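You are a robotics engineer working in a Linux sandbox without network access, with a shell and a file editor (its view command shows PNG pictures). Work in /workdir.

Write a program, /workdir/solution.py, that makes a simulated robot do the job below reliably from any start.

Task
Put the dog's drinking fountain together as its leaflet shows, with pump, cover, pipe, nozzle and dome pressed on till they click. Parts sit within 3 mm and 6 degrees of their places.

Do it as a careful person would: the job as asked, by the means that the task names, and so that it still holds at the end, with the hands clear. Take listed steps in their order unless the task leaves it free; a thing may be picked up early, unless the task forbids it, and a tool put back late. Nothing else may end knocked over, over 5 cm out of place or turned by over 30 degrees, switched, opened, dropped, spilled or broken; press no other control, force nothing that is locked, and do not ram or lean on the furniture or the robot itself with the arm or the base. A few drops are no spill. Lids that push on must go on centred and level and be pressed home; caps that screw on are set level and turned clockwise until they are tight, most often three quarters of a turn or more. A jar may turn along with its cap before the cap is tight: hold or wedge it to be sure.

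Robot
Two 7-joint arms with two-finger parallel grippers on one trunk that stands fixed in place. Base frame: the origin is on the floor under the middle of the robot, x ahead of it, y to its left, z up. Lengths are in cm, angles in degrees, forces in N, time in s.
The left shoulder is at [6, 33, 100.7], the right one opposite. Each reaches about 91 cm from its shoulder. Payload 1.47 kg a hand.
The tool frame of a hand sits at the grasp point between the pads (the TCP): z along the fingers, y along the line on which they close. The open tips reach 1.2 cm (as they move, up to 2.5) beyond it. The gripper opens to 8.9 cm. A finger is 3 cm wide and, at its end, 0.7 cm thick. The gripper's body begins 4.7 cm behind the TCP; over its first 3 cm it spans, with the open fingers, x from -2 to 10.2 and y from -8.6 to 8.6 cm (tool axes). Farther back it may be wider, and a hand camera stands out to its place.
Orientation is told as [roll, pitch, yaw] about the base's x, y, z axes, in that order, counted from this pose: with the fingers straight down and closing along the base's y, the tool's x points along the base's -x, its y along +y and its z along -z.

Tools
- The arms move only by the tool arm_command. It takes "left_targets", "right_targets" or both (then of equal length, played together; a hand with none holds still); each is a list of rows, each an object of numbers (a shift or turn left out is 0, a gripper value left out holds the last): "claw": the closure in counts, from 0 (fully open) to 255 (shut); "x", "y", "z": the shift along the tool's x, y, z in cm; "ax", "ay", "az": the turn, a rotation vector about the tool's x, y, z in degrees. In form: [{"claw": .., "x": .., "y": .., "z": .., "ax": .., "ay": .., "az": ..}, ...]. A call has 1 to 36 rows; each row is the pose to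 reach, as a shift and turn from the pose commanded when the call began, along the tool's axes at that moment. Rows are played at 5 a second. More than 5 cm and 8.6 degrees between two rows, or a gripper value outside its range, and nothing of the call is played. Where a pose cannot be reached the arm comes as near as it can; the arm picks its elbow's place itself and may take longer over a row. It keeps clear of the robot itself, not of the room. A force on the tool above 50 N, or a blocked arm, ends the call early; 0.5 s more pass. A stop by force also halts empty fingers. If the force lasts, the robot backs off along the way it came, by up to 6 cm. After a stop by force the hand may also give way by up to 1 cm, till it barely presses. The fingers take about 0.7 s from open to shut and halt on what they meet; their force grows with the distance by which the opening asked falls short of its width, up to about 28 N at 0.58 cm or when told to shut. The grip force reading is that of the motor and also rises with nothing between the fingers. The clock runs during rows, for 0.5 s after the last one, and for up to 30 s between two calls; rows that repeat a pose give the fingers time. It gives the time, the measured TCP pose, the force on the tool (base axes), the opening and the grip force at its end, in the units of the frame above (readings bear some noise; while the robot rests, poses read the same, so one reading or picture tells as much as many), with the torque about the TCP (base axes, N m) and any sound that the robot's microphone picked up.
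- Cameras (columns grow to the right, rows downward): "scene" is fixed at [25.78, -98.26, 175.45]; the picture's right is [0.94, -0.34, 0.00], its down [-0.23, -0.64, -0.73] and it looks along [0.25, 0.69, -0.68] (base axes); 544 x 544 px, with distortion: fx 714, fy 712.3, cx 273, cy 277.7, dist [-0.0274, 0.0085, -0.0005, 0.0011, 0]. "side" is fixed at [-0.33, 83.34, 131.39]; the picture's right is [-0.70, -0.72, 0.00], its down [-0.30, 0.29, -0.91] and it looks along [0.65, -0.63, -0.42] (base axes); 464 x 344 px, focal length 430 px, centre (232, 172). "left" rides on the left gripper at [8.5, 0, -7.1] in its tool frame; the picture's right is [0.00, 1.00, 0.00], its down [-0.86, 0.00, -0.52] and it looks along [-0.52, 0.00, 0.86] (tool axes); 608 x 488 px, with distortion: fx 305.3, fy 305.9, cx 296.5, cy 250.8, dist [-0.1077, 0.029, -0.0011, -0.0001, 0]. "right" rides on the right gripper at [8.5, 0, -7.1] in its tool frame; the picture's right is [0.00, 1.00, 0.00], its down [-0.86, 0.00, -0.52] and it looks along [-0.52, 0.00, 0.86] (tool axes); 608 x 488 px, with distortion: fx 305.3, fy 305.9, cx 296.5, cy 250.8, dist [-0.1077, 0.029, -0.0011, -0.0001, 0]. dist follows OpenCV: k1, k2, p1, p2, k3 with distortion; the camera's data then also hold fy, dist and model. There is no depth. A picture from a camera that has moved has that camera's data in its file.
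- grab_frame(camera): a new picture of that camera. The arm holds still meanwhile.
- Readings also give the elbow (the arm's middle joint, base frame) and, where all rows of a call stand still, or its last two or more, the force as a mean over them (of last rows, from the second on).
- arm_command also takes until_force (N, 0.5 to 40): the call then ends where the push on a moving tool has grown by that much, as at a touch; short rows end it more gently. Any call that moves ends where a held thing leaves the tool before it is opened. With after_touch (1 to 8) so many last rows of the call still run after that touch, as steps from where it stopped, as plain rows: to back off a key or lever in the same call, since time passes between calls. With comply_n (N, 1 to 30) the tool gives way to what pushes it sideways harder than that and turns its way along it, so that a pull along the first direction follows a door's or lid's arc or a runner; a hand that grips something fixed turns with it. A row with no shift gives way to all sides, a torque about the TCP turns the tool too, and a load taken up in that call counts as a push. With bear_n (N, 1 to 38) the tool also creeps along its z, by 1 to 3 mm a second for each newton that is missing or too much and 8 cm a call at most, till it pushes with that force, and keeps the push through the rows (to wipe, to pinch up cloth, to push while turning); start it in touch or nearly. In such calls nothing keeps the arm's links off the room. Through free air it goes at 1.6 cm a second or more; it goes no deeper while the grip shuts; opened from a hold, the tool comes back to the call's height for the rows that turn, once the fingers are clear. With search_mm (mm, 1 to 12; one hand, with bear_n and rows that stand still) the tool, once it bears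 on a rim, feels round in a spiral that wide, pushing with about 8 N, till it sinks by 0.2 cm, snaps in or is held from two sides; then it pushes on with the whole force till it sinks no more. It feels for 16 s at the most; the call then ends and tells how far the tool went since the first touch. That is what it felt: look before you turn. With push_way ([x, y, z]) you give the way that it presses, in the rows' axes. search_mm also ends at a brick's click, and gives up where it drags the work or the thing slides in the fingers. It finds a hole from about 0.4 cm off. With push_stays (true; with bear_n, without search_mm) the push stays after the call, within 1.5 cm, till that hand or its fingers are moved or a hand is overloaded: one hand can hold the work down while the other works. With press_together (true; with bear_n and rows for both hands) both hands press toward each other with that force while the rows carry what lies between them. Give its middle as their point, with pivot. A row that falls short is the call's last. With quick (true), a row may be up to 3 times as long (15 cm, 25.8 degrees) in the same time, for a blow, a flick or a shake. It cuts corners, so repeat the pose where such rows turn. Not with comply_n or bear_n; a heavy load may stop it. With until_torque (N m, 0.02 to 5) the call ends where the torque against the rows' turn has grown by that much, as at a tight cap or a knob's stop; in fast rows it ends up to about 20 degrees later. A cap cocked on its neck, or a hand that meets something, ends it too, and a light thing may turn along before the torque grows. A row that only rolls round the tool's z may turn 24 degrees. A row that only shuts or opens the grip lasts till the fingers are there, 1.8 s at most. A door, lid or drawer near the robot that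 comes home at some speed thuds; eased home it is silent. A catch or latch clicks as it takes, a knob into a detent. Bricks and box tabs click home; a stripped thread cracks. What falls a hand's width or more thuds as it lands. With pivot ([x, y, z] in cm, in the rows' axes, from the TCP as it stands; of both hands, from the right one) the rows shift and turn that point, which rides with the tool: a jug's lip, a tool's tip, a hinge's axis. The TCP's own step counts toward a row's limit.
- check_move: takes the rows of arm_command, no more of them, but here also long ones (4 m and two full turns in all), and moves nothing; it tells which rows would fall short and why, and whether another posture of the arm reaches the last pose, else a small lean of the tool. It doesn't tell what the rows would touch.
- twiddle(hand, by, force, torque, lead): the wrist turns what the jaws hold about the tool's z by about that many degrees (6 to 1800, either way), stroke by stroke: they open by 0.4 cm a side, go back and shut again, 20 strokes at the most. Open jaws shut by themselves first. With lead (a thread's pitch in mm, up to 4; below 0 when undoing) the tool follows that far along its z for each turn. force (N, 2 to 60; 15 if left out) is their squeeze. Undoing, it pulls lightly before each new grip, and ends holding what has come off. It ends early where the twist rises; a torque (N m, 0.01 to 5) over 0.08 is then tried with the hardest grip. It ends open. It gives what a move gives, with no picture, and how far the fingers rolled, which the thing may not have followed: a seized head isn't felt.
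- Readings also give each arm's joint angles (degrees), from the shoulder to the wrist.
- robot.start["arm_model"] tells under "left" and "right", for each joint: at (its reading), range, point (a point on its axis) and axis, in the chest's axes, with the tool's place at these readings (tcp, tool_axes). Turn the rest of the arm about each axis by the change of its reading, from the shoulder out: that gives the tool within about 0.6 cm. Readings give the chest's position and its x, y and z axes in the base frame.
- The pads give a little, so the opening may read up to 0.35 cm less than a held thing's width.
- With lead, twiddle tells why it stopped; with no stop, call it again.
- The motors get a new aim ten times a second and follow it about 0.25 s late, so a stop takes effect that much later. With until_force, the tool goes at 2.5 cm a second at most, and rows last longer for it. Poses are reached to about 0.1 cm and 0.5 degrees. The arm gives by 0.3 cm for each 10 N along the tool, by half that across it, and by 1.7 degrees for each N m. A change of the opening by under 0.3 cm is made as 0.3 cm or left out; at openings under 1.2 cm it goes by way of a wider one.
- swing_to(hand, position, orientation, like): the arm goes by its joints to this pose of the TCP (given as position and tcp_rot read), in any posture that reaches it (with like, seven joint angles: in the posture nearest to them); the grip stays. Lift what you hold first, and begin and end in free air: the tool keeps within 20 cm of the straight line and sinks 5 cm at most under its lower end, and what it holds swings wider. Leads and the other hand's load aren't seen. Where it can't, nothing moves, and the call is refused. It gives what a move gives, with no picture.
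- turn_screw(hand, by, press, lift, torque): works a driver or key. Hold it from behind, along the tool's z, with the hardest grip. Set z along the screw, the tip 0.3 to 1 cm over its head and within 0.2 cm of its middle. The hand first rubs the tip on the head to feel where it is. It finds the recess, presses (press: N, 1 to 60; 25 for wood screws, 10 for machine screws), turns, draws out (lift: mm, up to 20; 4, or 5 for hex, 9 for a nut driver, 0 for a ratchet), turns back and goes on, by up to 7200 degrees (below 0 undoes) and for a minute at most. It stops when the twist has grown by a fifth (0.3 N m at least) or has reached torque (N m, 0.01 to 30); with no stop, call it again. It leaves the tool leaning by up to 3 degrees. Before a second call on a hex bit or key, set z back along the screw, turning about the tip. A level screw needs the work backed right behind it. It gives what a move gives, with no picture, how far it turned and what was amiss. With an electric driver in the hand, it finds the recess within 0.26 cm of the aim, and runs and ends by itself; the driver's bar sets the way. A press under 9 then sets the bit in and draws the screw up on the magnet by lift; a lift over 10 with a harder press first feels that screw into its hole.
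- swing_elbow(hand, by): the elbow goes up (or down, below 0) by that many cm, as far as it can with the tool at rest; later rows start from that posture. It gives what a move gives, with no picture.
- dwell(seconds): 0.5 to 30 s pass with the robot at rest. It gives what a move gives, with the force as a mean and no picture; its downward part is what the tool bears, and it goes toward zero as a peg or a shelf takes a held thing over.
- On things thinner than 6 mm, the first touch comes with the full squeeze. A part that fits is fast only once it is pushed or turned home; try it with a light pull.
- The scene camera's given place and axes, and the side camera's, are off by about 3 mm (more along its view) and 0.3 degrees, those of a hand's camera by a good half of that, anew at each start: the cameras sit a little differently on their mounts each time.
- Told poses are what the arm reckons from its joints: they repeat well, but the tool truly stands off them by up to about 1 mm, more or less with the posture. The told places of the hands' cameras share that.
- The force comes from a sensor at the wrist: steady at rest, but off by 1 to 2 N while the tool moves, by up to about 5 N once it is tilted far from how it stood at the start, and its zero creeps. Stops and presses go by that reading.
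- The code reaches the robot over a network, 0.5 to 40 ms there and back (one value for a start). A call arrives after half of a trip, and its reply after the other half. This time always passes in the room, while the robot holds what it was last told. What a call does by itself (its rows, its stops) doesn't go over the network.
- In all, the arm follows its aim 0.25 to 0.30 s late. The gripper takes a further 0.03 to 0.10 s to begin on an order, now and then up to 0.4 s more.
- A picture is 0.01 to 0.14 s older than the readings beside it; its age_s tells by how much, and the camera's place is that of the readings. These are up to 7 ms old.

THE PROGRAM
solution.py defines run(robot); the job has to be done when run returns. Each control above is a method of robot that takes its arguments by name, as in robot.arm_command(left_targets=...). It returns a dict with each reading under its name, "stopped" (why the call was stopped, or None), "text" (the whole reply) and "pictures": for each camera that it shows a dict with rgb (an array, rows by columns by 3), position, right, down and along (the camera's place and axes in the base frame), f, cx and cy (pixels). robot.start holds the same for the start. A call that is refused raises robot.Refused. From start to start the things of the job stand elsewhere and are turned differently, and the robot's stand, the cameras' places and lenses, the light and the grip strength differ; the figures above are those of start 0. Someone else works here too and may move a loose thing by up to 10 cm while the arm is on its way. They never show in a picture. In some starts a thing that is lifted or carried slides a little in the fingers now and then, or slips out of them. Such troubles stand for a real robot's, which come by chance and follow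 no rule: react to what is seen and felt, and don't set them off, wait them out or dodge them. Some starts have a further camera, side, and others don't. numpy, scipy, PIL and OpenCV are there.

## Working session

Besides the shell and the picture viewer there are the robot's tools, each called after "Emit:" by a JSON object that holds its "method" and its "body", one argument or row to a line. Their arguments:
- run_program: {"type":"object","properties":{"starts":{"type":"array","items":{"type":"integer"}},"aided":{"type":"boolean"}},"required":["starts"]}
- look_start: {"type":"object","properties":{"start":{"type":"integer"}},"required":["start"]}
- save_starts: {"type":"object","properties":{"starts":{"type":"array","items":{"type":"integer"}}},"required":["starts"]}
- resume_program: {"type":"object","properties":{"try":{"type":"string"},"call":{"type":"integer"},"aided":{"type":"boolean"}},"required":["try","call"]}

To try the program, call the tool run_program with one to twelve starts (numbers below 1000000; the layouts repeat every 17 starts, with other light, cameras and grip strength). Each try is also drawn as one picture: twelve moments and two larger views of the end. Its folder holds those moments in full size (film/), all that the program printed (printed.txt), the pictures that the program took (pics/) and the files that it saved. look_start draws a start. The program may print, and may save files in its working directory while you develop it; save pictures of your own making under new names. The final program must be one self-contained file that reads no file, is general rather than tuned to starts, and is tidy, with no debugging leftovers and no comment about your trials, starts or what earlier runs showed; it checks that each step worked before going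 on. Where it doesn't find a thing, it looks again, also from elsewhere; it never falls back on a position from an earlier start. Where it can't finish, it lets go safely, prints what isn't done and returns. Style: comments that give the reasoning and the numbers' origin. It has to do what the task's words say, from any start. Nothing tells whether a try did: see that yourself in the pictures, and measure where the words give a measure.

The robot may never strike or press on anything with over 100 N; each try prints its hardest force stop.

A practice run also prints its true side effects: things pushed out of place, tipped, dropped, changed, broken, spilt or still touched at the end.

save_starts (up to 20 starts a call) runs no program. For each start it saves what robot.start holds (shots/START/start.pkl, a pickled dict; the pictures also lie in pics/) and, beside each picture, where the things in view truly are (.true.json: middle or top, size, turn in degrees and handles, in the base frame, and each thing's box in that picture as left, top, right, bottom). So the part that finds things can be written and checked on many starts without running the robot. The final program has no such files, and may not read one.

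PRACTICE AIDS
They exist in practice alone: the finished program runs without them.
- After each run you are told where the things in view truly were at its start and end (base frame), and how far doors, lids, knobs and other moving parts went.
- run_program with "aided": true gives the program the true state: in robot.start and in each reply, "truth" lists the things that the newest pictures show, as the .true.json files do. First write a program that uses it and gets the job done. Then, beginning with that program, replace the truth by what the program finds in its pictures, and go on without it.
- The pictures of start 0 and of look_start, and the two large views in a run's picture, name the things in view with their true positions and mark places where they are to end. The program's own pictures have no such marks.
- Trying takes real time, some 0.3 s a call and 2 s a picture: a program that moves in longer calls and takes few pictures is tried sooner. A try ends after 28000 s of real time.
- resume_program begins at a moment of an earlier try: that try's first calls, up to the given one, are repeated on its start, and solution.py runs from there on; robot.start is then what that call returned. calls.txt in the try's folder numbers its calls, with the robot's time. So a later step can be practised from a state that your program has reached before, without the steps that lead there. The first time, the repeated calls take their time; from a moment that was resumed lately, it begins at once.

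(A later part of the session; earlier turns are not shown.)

```bash
cd /workdir; ls; wc -l src/*; cat build.sh; cat src/0_head.py src/a_geometry.py src/b_parts.py
```

```text
__pycache__
build.sh
pics
runs
shots
solution.py
src
start0
tmp
    1 src/0_head.py
  260 src/a_geometry.py
  127 src/b_parts.py
  211 src/c_vision.py
  316 src/d_scene.py
  187 src/e_arm.py
  240 src/f_plan.py
  325 src/g_job.py
 1667 total
#!/bin/sh
cd /workdir
cat src/0_head.py src/[a-y]_*.py > solution.py
[ "$1" = dev ] && cat tmp/z_dev.py >> solution.py
[ "$1" = bench ] && cat tmp/z_dev.py tmp/z_res.py tmp/z_bench.py >> solution.py
python3 -m py_compile solution.py
"""Puts the dog's drinking fountain together as its leaflet shows."""
from dataclasses import dataclass
from functools import cache
from itertools import product

import cv2
import numpy as np
from scipy import ndimage
from scipy.spatial.transform import Rotation

# ---------------------------------------------------------------------------------------------
# Poses are 4 x 4 matrices in the base frame; lengths are in cm and angles in degrees.
# ---------------------------------------------------------------------------------------------

X, Y, Z = np.eye(3)


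def shift(*by):
    pose = np.eye(4)
    pose[:3, 3] = by
    return pose


def turn(vector):
    """The rotation about `vector` by its length."""
    pose = np.eye(4)
    pose[:3, :3] = Rotation.from_rotvec(vector, degrees=True).as_matrix()
    return pose


def raised(pose, by):
    return shift(0, 0, by) @ pose


def place_of(poses):
    return poses[..., :3, 3]


def carry(poses, points):
    moved = points @ poses[..., :3, :3].swapaxes(-1, -2)
    return moved + (place_of(poses) if poses.ndim == 2 else place_of(poses)[..., None, :])


def inverse(pose):
    return np.linalg.inv(pose)


def rotation_of(pose):
    return Rotation.from_matrix(pose[:3, :3]).as_rotvec(degrees=True)


def length(vectors):
    return np.linalg.norm(vectors, axis=-1)


def unit(vectors):
    return vectors / np.maximum(length(vectors), 1e-9)[..., None]


def apart(a, b):
    """The level distance between two places."""
    return length(np.asarray(a)[..., :2] - np.asarray(b)[..., :2])


def gap(a, b):
    """The distance and the angle between two poses."""
    return np.array([length(place_of(a) - place_of(b)), length(rotation_of(inverse(a) @ b))])


def nearest(poses, pose):
    return poses[np.abs(poses - pose).sum((1, 2)).argmin()]


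def lattice(span, step, *axes):
    """Shifts of up to `span` along the given axes."""
    steps = np.arange(-round(span / step), round(span / step) + 1) * step
    return np.array(list(product(steps, repeat=len(axes)))) @ np.array(axes)


def bearing(vectors):
    return np.degrees(np.arctan2(vectors[..., 1], vectors[..., 0]))


def heading(angle):
    return np.array([np.cos(np.radians(angle)), np.sin(np.radians(angle)), 0.0])


def wrap(angle, period=360):
    return (angle + period / 2) % period - period / 2


def angle_between(a, b):
    return np.degrees(np.arccos(np.clip(unit(a) @ unit(b), -1, 1)))


def tipping(a, b):
    """The smallest rotation that takes direction a to direction b."""
    return turn(unit(np.cross(a, b)) * angle_between(a, b))


def arc(radius, first, last, count):
    return [tuple(radius * heading(a)[:2]) for a in np.linspace(first, last, count)]


def rounded(width, depth, radius):
    """The outline of a rectangle about the origin, with rounded corners."""
    inner = np.array([width, depth]) / 2 - radius
    return [tuple(inner * np.sign(heading(a + 45)[:2]) + point)
            for a in range(0, 360, 90) for point in arc(radius, a, a + 90, 4)]


# ---------------------------------------------------------------------------------------------
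# Solids. Each tells what lies inside it, which edges an eye sees on it, and points of its skin.
# ---------------------------------------------------------------------------------------------

class Outline:
    """A counter-clockwise polygon from which a solid is swept."""
    CELL = 0.02

    def __init__(self, corners):
        self.corners = np.array(corners, float)
        self.sides = np.roll(self.corners, -1, 0) - self.corners
        self.normals = unit(self.sides)[:, ::-1] * [1, -1]
        before, after = unit(np.roll(self.sides, 1, 0)), unit(self.sides)
        self.bends = np.degrees(np.arctan2(before[:, 0] * after[:, 1] - before[:, 1] * after[:, 0],
                                           (before * after).sum(1)))
        self.origin = self.corners.min(0) - 5 * self.CELL
        cells = np.round((self.corners - self.origin) / self.CELL).astype(np.int32)
        filled = cv2.fillPoly(np.zeros(cells.max(0)[::-1] + 5, np.uint8), [cells], 1)
        # Shrunk a little, so that a line of sight may graze the solid.
        self.filled = cv2.erode(filled, np.ones((5, 5), np.uint8)) > 0

    def holds(self, a, b):
        rows, columns = self.filled.shape
        return self.filled[np.clip(((b - self.origin[1]) / self.CELL + 0.5).astype(int), 0, rows - 1),
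                           np.clip(((a - self.origin[0]) / self.CELL + 0.5).astype(int), 0, columns - 1)]

    def walk(self, step):
        """Points along the outline, and the side that each lies on."""
        counts = np.ceil(length(self.sides) / step).astype(int)
        side = np.repeat(np.arange(len(counts)), counts)
        share = np.concatenate([(np.arange(n) + 0.5) / n for n in counts])
        return self.corners[side] + share[:, None] * self.sides[side], side


class Solid:
    """Its ridges are rows of: point, direction, and the normals of the two faces that meet."""
    STEP = 0.3

    def edges(self, eye):
        """Points and directions of the edges that face the eye, and which are contours."""
        points, directions, first, second = self.ridges.transpose(1, 0, 2)
        facing = [((eye - points) * normals).sum(1) > 0 for normals in (first, second)]
        contour = facing[0] != facing[1]
        shown = contour | facing[0] & ((first * second).sum(1) < 0.82)
        return points[shown], directions[shown], contour[shown]


class Lathe(Solid):
    """An outline of (radius, height) corners swept round the z axis. A third number is a corner's chamfer."""

    def __init__(self, *corners):
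        points = np.array([corner[:2] for corner in corners], float)
        self.outline = outline = Outline([
            points[k] + unit(points[(k + side) % len(points)] - points[k]) * sum(corner[2:])
            for k, corner in enumerate(corners) for side in (-1, 1)[:len(corner) - 1]])
        self.ridges = np.concatenate([
            np.stack([self.ring(corner, radius), self.ring(None, radius),
                      self.ring(outline.normals[k - 1], radius), self.ring(outline.normals[k], radius)], 1)
            for k, corner in enumerate(outline.corners) for radius in corner[:1]
            if radius > 0 and outline.bends[k] > 0])
        points, side = outline.walk(self.STEP)
        self.skin, self.normals = (
            np.concatenate([self.ring(v, r) for v, r in zip(vectors, points[:, 0]) if r > 0])
            for vectors in (points, outline.normals[side]))
        steep = (outline.normals[side, 0] > 0.1) & (points[:, 0] > 0)
        self.walls = points[steep], unit(outline.sides)[side[steep]], outline.normals[side[steep]]

    def ring(self, vector, radius):
        """A (radial, upward) vector, or the tangent, at even steps round a circle."""
        count = max(24, int(2 * np.pi * radius / self.STEP))
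        angles = np.arange(count) * 2 * np.pi / count
        return self.swept((1, 0), angles + np.pi / 2) if vector is None else self.swept(vector, angles)

    @staticmethod
    def swept(vector, angles):
        radial, upward = np.transpose(vector)
        return np.stack([radial * np.cos(angles), radial * np.sin(angles), upward + 0 * angles], 1)

    def holds(self, points):
        return self.outline.holds(np.hypot(points[..., 0], points[..., 1]), points[..., 2])

    def edges(self, eye):
        """Adds the lines along which the sight grazes the round walls."""
        points, sides, normals = self.walls
        cosine = (points[:, 0] - normals[:, 1] / normals[:, 0] * (eye[2] - points[:, 1])) / (length(eye[:2]) + 1e-6)
        grazed = np.abs(cosine) < 1
        found = [super().edges(eye)]
        for sign in (-1, 1):
            angles = np.radians(bearing(eye)) + sign * np.arccos(cosine[grazed])
            found.append((self.swept(points[grazed], angles), self.swept(sides[grazed], angles), grazed[grazed]))
        return tuple(np.concatenate(column) for column in zip(*found))


class Prism(Solid):
    """An outline of (x, y) corners drawn up from one height to another."""

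    def __init__(self, corners, bottom, top):
        self.outline = outline = Outline(corners)
        self.bottom, self.top = bottom, top
        points, side = outline.walk(self.STEP)
        normals, directions = (np.c_[v, np.zeros(len(v))] for v in (outline.normals, unit(outline.sides)))
        heights = np.arange(bottom + self.STEP / 2, top, self.STEP)
        grid = np.mgrid[tuple(slice(low + self.STEP / 2, high, self.STEP) for low, high in
                              zip(outline.corners.min(0), outline.corners.max(0)))].reshape(2, -1).T
        ends = ((bottom, -Z), (top, Z))
        self.ridges = np.array(
            [[(*p, z), directions[k], normals[k], up] for z, up in ends for p, k in zip(points, side)]
            + [[(*outline.corners[k], z), Z, normals[k - 1], normals[k]]
               for k in np.flatnonzero(outline.bends > 0) for z in heights])
        self.skin, self.normals = np.array(
            [[(*p, z), up] for z, up in ends for p in grid[outline.holds(*grid.T)]]
            + [[(*p, z), normals[k]] for z in heights for p, k in zip(points, side)]).transpose(1, 0, 2)

    def holds(self, points):
        return (self.outline.holds(points[..., 0], points[..., 1])
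                & (points[..., 2] > self.bottom + 0.04) & (points[..., 2] < self.top - 0.04))


def tube(inner, outer, bottom, top, *chamfer):
    return Lathe((inner, bottom), (outer, bottom, *chamfer), (outer, top, *chamfer), (inner, top))


class Body:
    """Solids that move as one. Its own frame has the origin under its foot and z up."""

    def __init__(self, *solids):
        self.solids = solids
        # Shuffled, so that the first few points stand for all.
        skin = np.concatenate([np.c_[solid.skin, solid.normals] for solid in solids])
        self.skin, self.normals = np.hsplit(np.random.default_rng(0).permutation(skin), 2)
        self.corners = np.concatenate([s.ridges[:, 0] for s in solids])
        self.height = self.corners[:, 2].max()
        self.radius = length(self.corners[:, :2]).max()
        self.middle = (self.corners.min(0) + self.corners.max(0)) / 2
        self.reach = length(self.corners - self.middle).max()

    def edges(self, eye):
        return tuple(np.concatenate(column) for column in zip(*(s.edges(eye) for s in self.solids)))

    def hides(self, points, eye):
        """Which points the body hides from the eye: the sight lines are followed through it."""
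        ways = unit(eye - points)
        abreast = ((self.middle - points) * ways).sum(1)
        passing = (length(points + abreast[:, None] * ways - self.middle) < self.reach) & (abreast > -self.reach)
        steps = np.maximum(abreast[passing, None] + np.arange(-self.reach, self.reach, 0.15), 0.1)
        samples = points[passing, None] + steps[..., None] * ways[passing, None]
        hidden = np.zeros(len(points), bool)
        for solid in self.solids:
            hidden[passing] |= solid.holds(samples).any(1)
        return hidden


# ---------------------------------------------------------------------------------------------
# The fountain's parts. All sizes are those of the product, as measured on the parts themselves.
# ---------------------------------------------------------------------------------------------

@dataclass(frozen=True, eq=False)
class Kind:
    name: str
    colour: str
    body: Body
    seat: float = 0.0       # height of its foot over the basin's foot when it is in place
    entry: float = 0.0      # how far it travels along what guides it before it is home
    drop: float = 0.0       # how much of that it may slide by itself, where the hand has no room to follow
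    clicks: bool = False
    give: float = 0.0       # how far it yields to a light touch of about 2 N
    wall: tuple = ()        # the round wall that the fingers take: radius, bottom and top
    face: tuple = ()        # where the fingertips press it home: their opening, and the point between them
    repeat: int = 0         # it looks the same after this turn about its axis; 0 for round things
    reversible: bool = False
    leans: tuple = ()       # the angles of its axis from the vertical when it rests on its side
    clarity: float = 1.0    # how well its edges show, against those of a plain ring


def bar(first, last, width, angle, bottom, top):
    """A thin upright wall along a radius."""
    along, across = heading(angle)[:2], heading(angle + 90)[:2] * width / 2
    return Prism([first * along - across, last * along - across, last * along + across, first * along + across],
                 bottom, top)


BASIN = Kind("basin", "blue", Body(
    Lathe((0, 0), (8.6, 0), (10.28, 6.13), (9.9, 6.25), (8.3, 0.6), (0, 0.6)),
    Lathe((1.75, 0.3), (2.6, 0.3), (2.6, 1.6, 0.15), (1.75, 1.6, 0.15))))
STAND_TOP = 0.8
STAND = Kind("peg stand", "pale", Body(
    Prism(rounded(19, 7, 1.0), 0, STAND_TOP), Lathe((0, 0.4), (0.5, 0.4), (0.5, 3.8), (0, 3.8))), repeat=180)
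PUMP = Kind("pump", "black", Body(
    Lathe((0, 0), (1.7, 0, 0.1), (1.7, 2.55), (1.4, 2.55), (1.4, 3.2, 0.12), (0.73, 3.2, 0.12), (0.73, 1.5), (0, 1.5))),
    seat=0.6, entry=1.0, clicks=True, wall=(1.7, 0, 2.5), face=(1.4, 3.2 * Z), leans=(90,))
IMPELLER = Kind("impeller", "pale", Body(
    Lathe((0, 0), (0.68, 0, 0.1), (0.68, 1.6), (1.1, 1.6), (1.1, 1.85), (0, 1.85)),
    *(bar(-1.1, 1.1, 0.18, angle, 1.75, 2.5) for angle in (0, 60, 120))),
    seat=2.2, entry=1.6, wall=(1.1, 1.2, 2.5), face=(0, 2.5 * Z), repeat=60, leans=(77, 90), clarity=0.5)
COVER = Kind("pump cover", "green", Body(
    Lathe((1.45, 0), (1.7, 0), (1.7, 2.0, 0.13), (0.58, 2.0), (0.58, 3.2, 0.12), (0.39, 3.2), (0.39, 1.7), (1.45, 1.7))),
    seat=3.2, entry=0.6, clicks=True, wall=(1.7, 0, 2.0), face=(0, 3.2 * Z), leans=(90, 132), clarity=0.85)
FOAM = Kind("foam sleeve", "yellow", Body(tube(1.75, 2.6, 0, 3.4, 0.2)),
            seat=1.6, entry=3.6, drop=3.6, give=0.5, wall=(2.6, 0, 3.4), face=(3.9, 3.4 * Z), reversible=True,
            leans=(90,))
PIPE = Kind("riser pipe", "pale", Body(tube(0.62, 0.9, 0, 8.6, 0.1)),
            seat=5.2, entry=1.2, clicks=True, wall=(0.9, 0, 8.6), face=(0.7, 8.6 * Z), reversible=True, leans=(90,),
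            clarity=0.85)
TOWER = Kind("slotted tower", "pale", Body(tube(2.7, 3.0, 0, 8.0)),
             seat=0.6, entry=4.4, drop=0.7, wall=(3.0, 0, 8.0), face=(5.0, 8.0 * Z), reversible=True, leans=(90,))
HOLDER = Kind("filter holder", "teal", Body(
    Lathe((0.95, 0.8), (2.3, 0.8), (2.3, 0), (2.6, 0), (2.6, 0.8), (5.76, 0.8, 0.15), (5.76, 3.0), (5.48, 3.0),
          (5.48, 1.1), (1.33, 1.1), (1.33, 3.0, 0.1), (0.95, 3.0)),
    bar(1.15, 5.65, 0.3, 0, 0.95, 2.8), bar(1.15, 5.65, 0.3, 180, 0.95, 2.8)),
    seat=7.8, entry=5.2, wall=(1.33, 1.1, 3.0), face=(3.6, 1.1 * Z), repeat=180)
FILTER = Kind("charcoal filter", "black", Body(
    Prism(arc(5.4, 3.2, 176.8, 19) + arc(1.6, 169.2, 10.8, 7), 0, 1.7)),
    seat=8.9, entry=1.9, drop=1.55, face=(0, 3.2 * Y + 1.7 * Z), repeat=360, reversible=True)
PLATE = Kind("steel plate", "pale", Body(
    Lathe((0.95, 0.8), (5.9, 0.8), (5.9, 0), (6.2, 0), (6.2, 1.1, 0.15), (1.5, 1.1), (1.5, 2.4, 0.1), (0.95, 2.4))),
    seat=10.0, entry=3.0, wall=(1.5, 1.1, 2.4), face=(4.0, 1.1 * Z))
NOZZLE = Kind("nozzle", "orange", Body(
    Lathe((0.93, 0, 0.12), (1.3, 0), (1.3, 2.2, 0.13), (0.6, 2.2), (0.6, 3.2, 0.12), (0, 3.2), (0, 1.2), (0.93, 1.2))),
    seat=12.6, entry=1.2, clicks=True, wall=(1.3, 0, 2.2), face=(0, 3.2 * Z), leans=(90, 125), clarity=0.75)
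DOME = Kind("dome", "pale", Body(
    Lathe((0.63, 0), (2.4, 0), (2.4, 1.0), (2.25, 1.4), (1.8, 1.75), (1.0, 2.0), (0, 2.1), (0, 1.1), (0.63, 1.1))),
    seat=14.8, entry=1.0, clicks=True, wall=(2.4, 0, 1.0), face=(0, 2.1 * Z))

# The leaflet's steps 2 to 12; step 1 is the basin, which already stands on the table.
ORDER = (PUMP, IMPELLER, COVER, FOAM, PIPE, TOWER, HOLDER, FILTER, FILTER, PLATE, NOZZLE, DOME)


def width_of(kind):
    """What the fingers close on. A filter is taken from its straight face to its arc, 1.6 cm beside its middle."""
    return 2 * kind.wall[0] if kind.wall else 4.8


@dataclass(eq=False)
class Thing:
    kind: Kind
    pose: np.ndarray
    score: float = 0.0

    @property
    def middle(self):
        return carry(self.pose, self.kind.body.middle)

    @property
    def axis(self):
        return self.pose[:3, 2]


# ---------------------------------------------------------------------------------------------
# The hand, in its tool frame; outlines as measured on the gripper.
# ---------------------------------------------------------------------------------------------

SHOULDER = np.array([6, 33, 100.7])     # the left one
WIDEST = 8.88
PAD_WIDTH, PAD_LENGTH, PAD_CORNER = 3.1, 4.0, 0.5
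PAD = Body(Prism(np.array(rounded(PAD_WIDTH, PAD_LENGTH, PAD_CORNER)) - [0, PAD_LENGTH / 2], 0.2, 0.72),
           Prism(np.array(rounded(2.9, 3.75, 0.35)) - [0, PAD_LENGTH / 2], 0.02, 0.2))
LINKS = Body(Prism([(0.7, -0.9), (0.7, -4.2), (1.35, -4.2), (1.35, -0.9)], -0.95, 0.95),
             Prism([(0.2, -4.0), (0.0, -5.5), (0.2, -7.2), (1.7, -7.2), (1.7, -4.0)], -1.5, 1.5),
             Prism([(1.6, -4.2), (1.6, -7.2), (3.2, -8.8), (4.2, -7.9), (4.2, -6.7)], -0.8, 0.8))
PALM = Body(Prism([(-1.9, -4.7), (-2.0, -7.7), (-3.8, -14), (-3.8, -17), (3.8, -17), (3.8, -14), (2.4, -4.7)], -3.8, 3.8),
            Prism([(-1.7, -4.7), (-1.9, -12), (2.4, -12), (2.1, -4.7)], -5.3, 5.3),
            Prism([(-5.8, -8.1), (-5.8, -12.5), (-3, -12.5), (-3, -8.1)], -1.9, 1.9))
CAMERA = Body(Prism([(9.3, -6.6), (7.4, -7.8), (3.6, -12), (3.6, -13), (9.2, -10.3), (11.2, -8.9)], -1.5, 1.5))
FLANGE = Body(tube(0, 4.5, -28, -17))
CAMERA_PLACE = np.array([8.5, 0, -7.1])


def tip_of(opening):
    """How far the fingertips reach beyond the TCP: the fingers swing on links."""
    return float(np.interp(opening, [0, 0.8, 1.9, 3.7, 5.4, 7.2, 8.9], [2.4, 2.47, 2.5, 2.43, 2.18, 1.79, 1.2]))


def hand_bodies(opening):
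    """The hand's bodies with their poses: first the two pads, last the camera."""
    fingers = [turn(Z * angle) @ shift(0, -opening / 2, tip_of(opening)) @ turn(X * 90) for angle in (0, 180)]
    return ([(PAD, pose) for pose in fingers] + [(LINKS, pose @ turn(Y * -90)) for pose in fingers]
            + [(PALM, turn(X * 90)), (CAMERA, turn(X * 90))])
```

```bash
cd /workdir; cat src/e_arm.py
```

```text
# ---------------------------------------------------------------------------------------------
# One arm with its hand and camera.
# ---------------------------------------------------------------------------------------------

class Trouble(Exception):
    """A step did not go as it should. The work is then looked over, and the step tried again."""


DOWN = turn(X * 180)    # the fingers point down, and the camera is on the side away from the robot
STRAIGHT = 64.9         # from shoulder to wrist with the elbow straight, by the arm's model


def leaning(azimuth, tilt):
    """The hand with its fingers `tilt` off the vertical, pointing toward an azimuth."""
    return turn(Z * azimuth) @ turn(Y * -tilt) @ DOWN


def between(first, last, step):
    """Poses on the straight way, at most `step` cm and 7.5 degrees apart (a row may turn by 8.6)."""
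    count = max(1, int(np.ceil(max(gap(first, last) / (step, 7.5)))))
    way, spin = place_of(last) - place_of(first), rotation_of(inverse(first) @ last)
    return [shift(*way * k / count) @ first @ turn(spin * k / count) for k in range(1, count + 1)]


class Link:
    """The robot, with its latest readings and the count of push fits that have been heard to hold."""

    def __init__(self, robot):
        self.robot, self.readings, self.clicks = robot, dict(robot.start), 0

    def call(self, control, **arguments):
        try:
            reply = getattr(self.robot, control)(**arguments)
        except self.robot.Refused as refusal:
            raise Trouble(f"the robot refused ({refusal})") from None
        self.readings.update(reply)
        heard = str(reply.get("heard"))
        self.clicks += heard.count("snap") - heard.count("pop")
        return reply


class Arm:
    def __init__(self, link, side):
        self.link, self.side = link, side
        self.sign = 1 if side == "left" else -1
        self.shoulder = SHOULDER * (1, self.sign, 1)
        self.home = shift(32, 50 * self.sign, 108) @ leaning(30 * self.sign, 0)
        self.mount, self.table_colour = np.zeros(3), None
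        self.load = None        # the part in the fingers, with its pose in the tool frame

    def read(self, name):
        return np.array(self.link.readings[f"{self.side}_{name}"], float)

    @property
    def pose(self):
        roll, pitch, yaw = self.read("tcp_rot")
        return shift(*self.read("position")) @ turn(Z * yaw) @ turn(Y * pitch) @ turn(X * roll) @ turn(Y * 180)

    @property
    def opening(self):
        return float(self.read("gripper_width"))

    @property
    def holds(self):
        """Fingers that have lost a hard part close further; those that have lost the foam feel no spring."""
        return self.load and self.opening > width_of(self.load.kind) - 1 and self.read("grip_force") > 0.7

    def picture(self):
        reply = self.link.call("grab_frame", camera=self.side)
        picture = Picture(reply["pictures"][self.side], self.pose, self.opening, self.mount)
        if self.table_colour is not None:
            picture.sort_colours(self.table_colour)
        return picture

    # What the arm can reach. These take one tool pose or an array of them.

    def wrist(self, poses):
        """By the arm's model the wrist lies 24.7 cm behind the TCP, and from there 7.6 cm toward the shoulder."""
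        along = poses[..., :3, 2]
        behind = place_of(poses) - 24.7 * along
        inward = self.shoulder - behind
        return behind + 7.6 * unit(inward - along * (inward * along).sum(-1, keepdims=True))

    def stretch(self, poses):
        return length(self.wrist(poses) - self.shoulder)

    def azimuth(self, poses):
        return bearing(self.wrist(poses) - self.shoulder)

    def twist(self, poses):
        """How far the hand is rolled against the arm: about the last joint's angle, which ends at 175."""
        across, along = poses[..., :3, 0], poses[..., :3, 2]
        return wrap(bearing(across + along * across[..., 2:] / (1.0001 - along[..., 2:])) - self.azimuth(poses))

    def within_reach(self, pose):
        for _ in range(3):
            pose = shift(*heading(self.azimuth(pose)) * min(0, STRAIGHT - 0.3 - self.stretch(pose))) @ pose
        return pose

    def sweep(self, last):
        """Poses from here to `last` on which the last joint turns the way that avoids its stop."""
        first, joint = self.pose, self.sign * self.read("joint angles")[6]
        twists = (joint + wrap(self.twist(first) - joint), self.twist(last))
        ends = np.array([[*place_of(pose), *rotation_of(tipping(-Z, pose[:3, 2])), self.azimuth(pose) + twist]
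                         for pose, twist in zip((first, last), twists)])
        way = ends[1] - ends[0]
        count = 2 + int(max(length(way[:3]) / 3, np.hypot(length(way[3:6]), way[6]) / 6.5))
        return [shift(*row[:3]) @ turn(row[3:6]) @ turn(Z * row[6]) @ DOWN for row in np.linspace(*ends, count)]

    def can_reach(self, pose, lift):
        """Asks the robot itself, which also knows its joint limits and its own body."""
        way = [self.within_reach(above) for above in self.sweep(raised(pose, lift))[::-4][::-1]]
        return "every row is in reach" in self.link.call("check_move", **self.targets(self.rows(way + [pose])))["text"]

    # Moving.

    def rows(self, poses, origin=None):
        steps = inverse(self.pose if origin is None else origin) @ np.array(poses)
        return [dict(zip(("x", "y", "z", "ax", "ay", "az"), map(float, [*place_of(step), *rotation_of(step)])))
                for step in steps]

    def targets(self, rows):
        return {f"{self.side}_targets": rows}

    def play(self, rows, **options):
        """Gives why the call was stopped, or None."""
        return self.link.call("arm_command", **self.targets(rows), **options)["stopped"]

    def move(self, *poses, step=4.0, touch=None):
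        """Goes through the poses. With `touch` it ends on meeting that force, and then gives False."""
        options = {"until_force": touch} if touch else {}
        for _ in range(3):
            path = [row for ends in zip([self.pose, *poses], poses) for row in between(*ends, step)]
            while path:
                # 22 rows turn by less than half a turn, so that their rotation vectors are unambiguous.
                stopped = self.play(self.rows(path[:22]), **options)
                if not stopped:
                    del path[:22]
                elif "left the tool" in stopped and self.holds:
                    # A soft part can lose touch with a pad for a moment.
                    del path[:1 + np.argmin([gap(self.pose, row).sum() for row in path[:22]])]
                elif touch and "as much as was asked" in stopped:
                    return False
                else:
                    raise Trouble(stopped)
            miss, poses = gap(self.pose, poses[-1]), poses[-1:]
            if all(miss < (0.8, 3)):
                return True
            if any(miss > (2, 6)):
                break
        raise Trouble("the arm fell short of its aim")

    def lower(self, pose):
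        """Comes down on a pose from above, as steeply as the reach allows. False if it met something."""
        lifts = np.arange(0, self.pose[2, 3] - pose[2, 3] + 0.01, 1.5)[:0:-1]
        return self.move(*(self.within_reach(raised(pose, lift)) for lift in lifts), pose, touch=5)

    def sink(self, pose):
        """Feels its way down at 1.5 cm/s, at which the arm's lag adds only a few newtons to a touch."""
        return self.move(pose, step=0.3, touch=3)

    def grip(self, opening):
        """The claw's count runs linearly from 8.93 cm at 0 to shut at 255."""
        self.play([{"claw": float(np.clip((8.93 - opening) / 0.0352, 0, 255))}])

    def bear(self, force, lowest, clicks=np.inf, steady=False):
        """Pushes straight down until that force, the height `lowest` or that count of clicks, and eases off.

        The arm is a spring of about 11 N/cm that skids outward by a quarter of what it is bent. The steps
        make up for that and yield to sideways force, which would shove the basin or lever a part off.
        A part that can tip gives no such force, so a `steady` hand also keeps to its place.
        """
        start = aim = self.pose
        unloaded, inward, trim = self.read("ft_force"), -heading(self.azimuth(start)), np.zeros(3)
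        for _ in range(25):
            felt, drift = self.read("ft_force") - unloaded, place_of(self.pose) - place_of(start)
            if felt[2] >= force or self.pose[2, 3] <= lowest or self.link.clicks >= clicks:
                break
            bent = self.pose[2, 3] - aim[2, 3] + np.clip((force - felt[2]) / 15, 0.12, 0.45)
            trim += (0.02 * felt - 0.7 * steady * drift) * (1, 1, 0)
            last, aim = aim, aim @ turn(0.7 * rotation_of(inverse(self.pose) @ start))
            aim[:3, 3] = place_of(start) + trim + inward * bent / 4 + (drift[2] - bent) * Z
            if self.play(self.rows([aim], last)):
                return
        self.play(self.rows(between(aim, self.pose, 0.5), aim))
```

```bash
cd /workdir; cat src/g_job.py
```

```text
# ---------------------------------------------------------------------------------------------
# The job.
# ---------------------------------------------------------------------------------------------

USUAL_LEVEL = 74.0      # a table's usual height: a first guess, until the fingertips have felt it
# Large and coloured things are sought first; what they account for can't be mistaken for a small one.
SOUGHT = (BASIN, HOLDER, PLATE, STAND, FILTER, FILTER, TOWER, PIPE, FOAM, DOME, COVER, NOZZLE, PUMP, IMPELLER)
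# What is tried in turn if a part sticks: shifts, and a lean about the pads' axis, which the camera sees worst.
# The chamfers catch a part from about 0.15 cm off, and a snug one wedges at a lean of 2 degrees.
HOPS = [(0 * X, lean) for lean in (0, 3, -3)] + [
    (radius * heading(angle), 0) for radius, count in ((0.22, 4), (0.42, 8)) for angle in np.arange(count) * 360 / count]
ATTEMPTS = 10


class Job:
    def __init__(self, robot):
        self.link = Link(robot)
        self.arms = [Arm(self.link, side) for side in ("left", "right")]
        self.arm = self.arms[0]     # the one at work; the other is parked
        self.scene = Scene(USUAL_LEVEL)
        self.planner = Planner(self.arms, self.scene)

    # Getting about.

    def use(self, arm):
        for other in self.arms:
            if other is not arm and gap(other.pose, other.home)[0] > 2:
                self.travel(other, other.home)
        self.arm = arm

    def travel(self, arm, goal, opening=None):
        """Takes a hand to above a pose, keeping 3 cm beside and 1.5 cm over all that stands on the way.

        An empty hand also stays above the tallest part, in case that has been moved. A full one goes
        low, so that a part that slips has not far to fall.
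        """
        scene = self.scene
        floor = scene.level + (2.5 if arm.load else STAND_TOP + PIPE.body.height)
        heights = widened(np.maximum(scene.heights(scene.stack + scene.loose, with_foreign=True), floor), 3) + 1.5
        skin = [hand_skin(round(width), 0)[0] for width in (arm.opening, opening or 0)]
        skin = np.concatenate(skin + [carry(load.pose, load.kind.body.corners) for load in [arm.load] if load])
        way = np.array(arm.sweep(goal))
        for _ in range(2):
            points = np.concatenate([carry(way, skin), arm.wrist(way)[:, None] + WRIST], 1)
            needed = way[:, 2, 3] + np.maximum((heights[cells(points)] - points[..., 2]).max(1), 0)
            needed = ndimage.maximum_filter1d(needed, 3)
            way[:, 2, 3] = np.minimum(np.maximum.accumulate(needed), np.maximum.accumulate(needed[::-1])[::-1])
            way = np.array([arm.within_reach(pose) for pose in way])
        if opening is not None and abs(opening - arm.opening) > 0.3:
            arm.move(way[0])
            arm.grip(opening)
        arm.move(*way)

    def reachable(self, arm, tool, lift):
        self.use(arm)
        if arm.can_reach(tool, lift):
            return True
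        self.planner.failed.append((arm, tool))
        return False

    # Looking.

    def look(self):
        """A picture from where the hand is, by which the hold on the part in it is brought up to date."""
        arm = self.arm
        picture = arm.picture()
        if arm.load:
            arm.load = hold_in(picture, arm.load)
            if arm.load.score < FAIR / 2:
                raise Trouble("it is not in the fingers as it was taken")
            picture.add_to_hand(arm.load.kind.body, picture.tool @ arm.load.pose)
        return picture

    def view(self, x, y, height):
        """A picture from above a place. The camera looks a little ahead, past the open fingers."""
        self.use(self.arms[int(y < 0)])
        eye = shift(x, y, self.scene.level + height) @ leaning(0, 39)
        self.travel(self.arm, eye @ shift(*-CAMERA_PLACE), WIDEST)
        return self.look()

    def survey(self):
        """From 42 cm up, three pictures a side show all of the table that the arms reach, twice over."""
        scene, pictures = self.scene, []
        for arm in self.arms:
            own = [self.view(54, arm.sign * y, 42) for y in (52, 30, 8)]
            arm.mount = np.median([mount_error(picture) for picture in own], 0)
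            arm.table_colour = table_colour(own, scene.level)
            for picture in own:
                picture.eye += picture.tool[:3, :3] @ arm.mount
                picture.sort_colours(arm.table_colour)
            pictures += own
        scene.map_table(pictures)
        for kind in SOUGHT:
            scene.search(kind, pictures)
        self.take_stock()
        if not scene.stack:
            raise Trouble("the basin is nowhere to be seen")
        spot = next(self.planner.stops(PUMP, lying=False))[0].poses[0]
        scene.level += self.feel(place_of(spot), opening=0, span=2.0, force=3)
        for thing in scene.stack + scene.loose:
            thing.pose = scene.rested(thing)

    def missing(self):
        kinds = list(SOUGHT)
        for thing in self.scene.stack + self.scene.loose:
            kinds.remove(thing.kind)
        return kinds

    def take_stock(self):
        """Looks for all that is missing from closer by: where there is a lead, and else all over the table."""
        scene, visited = self.scene, []
        all_over = [(x, y) for y in (50, 30, 10, -10, -30, -50) for x in (54, 72)]
        while self.missing():
            spots = [lead for kind in self.missing() for lead in scene.leads.get(kind, [])] + all_over
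            spots = [spot for spot in spots if all(apart(spot, other) > 4 for other in visited)]
            if not spots:
                break
            visited.append(spots[0])
            picture = self.view(np.clip(spots[0][0] - 5, 44, 74), spots[0][1], 24)
            scene.map_table([picture])
            for kind in self.missing():
                scene.search(kind, [picture])
        scene.leads.clear()

    def review(self, picture, place, target=None):
        """Checks the things round a place: those that could have been moved into the hand's way there."""
        scene = self.scene
        gone = [thing for thing in scene.loose if apart(thing.middle, place) < 20 + thing.kind.body.radius
                and not scene.confirm(thing, picture, closely=thing is target)]
        for thing in gone:
            scene.lose(thing)
        for thing in gone:
            scene.search(thing.kind, [picture])
        if gone:
            raise Trouble(f"the {gone[0].kind.name} is no longer where it was")

    # Handling.

    def pick(self, thing):
        """Takes a part up, and gives the site that it is to go to."""
        kind, planner = thing.kind, self.planner
        for _ in range(8):
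            arm, pose, grasp, onward = planner.route(thing)
            if self.reachable(arm, pose @ grasp, LIFT):
                break
        else:
            raise Trouble("no arm reaches it")
        self.travel(arm, pose @ grasp, WIDEST)
        # It is looked at from above, and again with the fingertips just over it.
        for stage in ("above", "close"):
            self.review(self.look(), thing.middle, thing)
            site = planner.site_of(thing)
            pose = nearest(site.poses, pose)
            tool = pose @ grasp
            if angle_between(tool[:3, 2], arm.pose[:3, 2]) > 8 or site.room.shortfall(tool, site.fingers) > 0.65:
                raise Trouble("it has to be taken in another way")
            if stage == "above":
                arm.grip(sum(site.fingers))
                top = carry(thing.pose, kind.body.corners)[:, 2].max()
                tool = lowered_to(top + 1, tool, sum(site.fingers))
            if not arm.lower(tool):
                raise Trouble("the hand met something on its way down")
        # A soft part is squeezed by no more than it takes to carry it.
        arm.grip(width_of(kind) - kind.give if kind.give else 0)
        self.scene.lose(thing)
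        if not -0.9 < arm.opening - width_of(kind) < 0.4:
            arm.grip(sum(site.fingers))
            raise Trouble("the fingers did not close on it as they should")
        shown = thing.pose if kind.repeat and not is_lying(thing) else pose
        arm.load = Thing(kind, inverse(raised(tool, arm.pose[2, 3] - tool[2, 3])) @ shown)
        arm.move(raised(arm.pose, LIFT), step=1.5)
        return onward

    def place_for(self, sites):
        """The best site and pose for the part in the hand that the arm agrees to."""
        arm = self.arm
        for _ in range(8):
            site, pose = self.planner.placing(arm, arm.load.pose, sites)
            if self.reachable(arm, pose @ inverse(arm.load.pose), site.lift):
                return site, pose
        raise Trouble("the arm does not reach its place")

    def release(self):
        arm = self.arm
        arm.grip(width_of(arm.load.kind) + RELEASE_GAP)
        arm.load = None
        arm.move(arm.within_reach(raised(arm.pose, 4)), step=1.5)

    def set_down(self, sites):
        """Puts the part in the hand on the table."""
        arm = self.arm
        _, pose = self.place_for(sites)
        self.travel(arm, pose @ inverse(arm.load.pose))
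        self.review(self.look(), place_of(pose))
        tool = pose @ inverse(arm.load.pose)
        if not arm.lower(raised(tool, 0.8)):
            raise Trouble("something is in the way on the table")
        arm.sink(raised(tool, -0.5))
        self.scene.loose.insert(0, Thing(arm.load.kind, pose))
        self.release()

    def fit(self):
        """Puts the part in the hand on the fountain."""
        arm, scene, kind = self.arm, self.scene, self.arm.load.kind
        site, pose = self.place_for([self.planner.seat(kind)])
        tool = raised(pose @ inverse(arm.load.pose), site.lift)
        # The part hides its seat from the camera, so the first look is from beside it.
        self.travel(arm, shift(*-heading(bearing(tool[:3, 0])) * (kind.body.radius + 2)) @ tool)
        pictures = []
        for lift in (site.lift, kind.entry + 1.2):
            pictures.append(self.look())
            if not scene.locate_stack(pictures):
                raise Trouble("the fountain is not to be seen")
            site = self.planner.seat(kind)
            pose = nearest(site.poses, pose)
            tool = pose @ inverse(arm.load.pose)
            stop = max(0, site.room.shortfall(tool, site.fingers))
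            if stop > kind.drop + 0.4:
                raise Trouble("as it is held now, the hand has no room")
            if lift == site.lift:
                self.travel(arm, raised(tool, lift))
                if not arm.lower(raised(tool, kind.entry + 1.2)):
                    raise Trouble("it met something above its place")
        if kind is FOAM:
            # While it is squeezed it is too oval to pass. Let go on the pump, it springs round and slides down.
            arm.sink(raised(tool, kind.entry))
            arm.grip(width_of(kind) + 0.15)
        elif not any(self.insert(shift(*hop) @ pose @ turn(arm.load.pose[1, :3] * lean), stop) for hop, lean in HOPS):
            raise Trouble("it does not go in")
        scene.stack.append(Thing(kind, pose))
        self.release()

    def insert(self, pose, stop):
        """Feels the part in the hand down to `stop` above a pose. False if it sticks at the start of its guide."""
        arm, entry = self.arm, self.arm.load.kind.entry
        tool = pose @ inverse(arm.load.pose)
        arm.move(raised(tool, entry + 0.5))
        if not arm.sink(raised(tool, stop - 0.1)):
            arm.bear(6, tool[2, 3] + stop)
        if not arm.holds:
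            raise Trouble("it has left the fingers")
        if arm.pose[2, 3] - tool[2, 3] < max(stop + 0.25, entry - 0.5, 0.7 * entry):
            return True
        arm.move(raised(arm.pose, 0.4))
        return False

    def feel(self, point, opening, span, force, clicks=np.inf):
        """Sets the fingertips on a point and presses; gives how much higher than thought it is."""
        for _ in range(8):
            arm, tool = self.planner.pressing(point, opening, self.arm)
            if self.reachable(arm, tool, 3):
                break
        self.travel(arm, raised(tool, span), opening)
        if arm.lower(raised(tool, span)) and not arm.sink(raised(tool, -span)):
            arm.bear(force, tool[2, 3] - span, clicks, steady=True)
        height = arm.pose[2, 3] - tool[2, 3]
        arm.move(raised(arm.pose, 1.5))
        return height

    def press(self):
        """Presses the part that was put on last home, and makes sure of its height."""
        thing = self.scene.stack[-1]
        kind = thing.kind
        opening, point = kind.face
        # The push fits all lie in one line, so a press on the last also fastens any that has sprung loose.
        # They take up to 45 N; the robot itself stops at 50.
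        due = sum(other.kind.clicks for other in self.scene.stack) if kind.clicks else -np.inf
        for _ in range(3):
            force, clicks = (46, due) if self.link.clicks < due else (5, np.inf)
            height = self.feel(carry(thing.pose, point), opening, kind.entry / 2 + 0.3, force, clicks)
            if not -0.3 - kind.give < height < 0.3:
                self.scene.lose(thing)
                raise Trouble(f"its top is {height:+.1f} cm off")
            if self.link.clicks >= due:
                return
        print(f"The {kind.name} is at its height and has borne the full force, but a click has not been heard.")
        self.link.clicks = due

    def empty_hand(self):
        arm = self.arm
        if not arm.holds:
            arm.load = None
        if arm.load:
            self.set_down([site for sites in self.planner.stops(arm.load.kind, lying=True) for site in sites])

    def assemble(self, step):
        """One step of the leaflet, tried until it is done."""
        kind, scene = ORDER[step], self.scene
        for _ in range(ATTEMPTS):
            try:
                self.empty_hand()
                while len(scene.stack) < step + 2:
                    self.take_stock()
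                    if not scene.of_kind(kind):
                        raise Trouble("it is nowhere to be seen")
                    site = self.pick(scene.of_kind(kind)[0])
                    self.fit() if site.is_seat else self.set_down([site])
                return self.press()
            except Trouble as trouble:
                print(f"The {kind.name}: {trouble}.")
                scene.leads.setdefault(kind, []).insert(0, place_of(self.arm.pose))
        raise Trouble(f"the {kind.name} could not be fitted")

    def leave(self):
        """Sets down what is still in the hand, and takes the hands away from the work."""
        for _ in range(3):
            try:
                self.empty_hand()
                return self.use(None)
            except Trouble as trouble:
                print(f"In leaving: {trouble}.")


def run(robot):
    job = Job(robot)
    try:
        job.survey()
        for step in range(len(ORDER)):
            job.assemble(step)
        print("The fountain is put together.")
    except Trouble as trouble:
        print(f"Not done: {trouble}.")
    job.leave()
```

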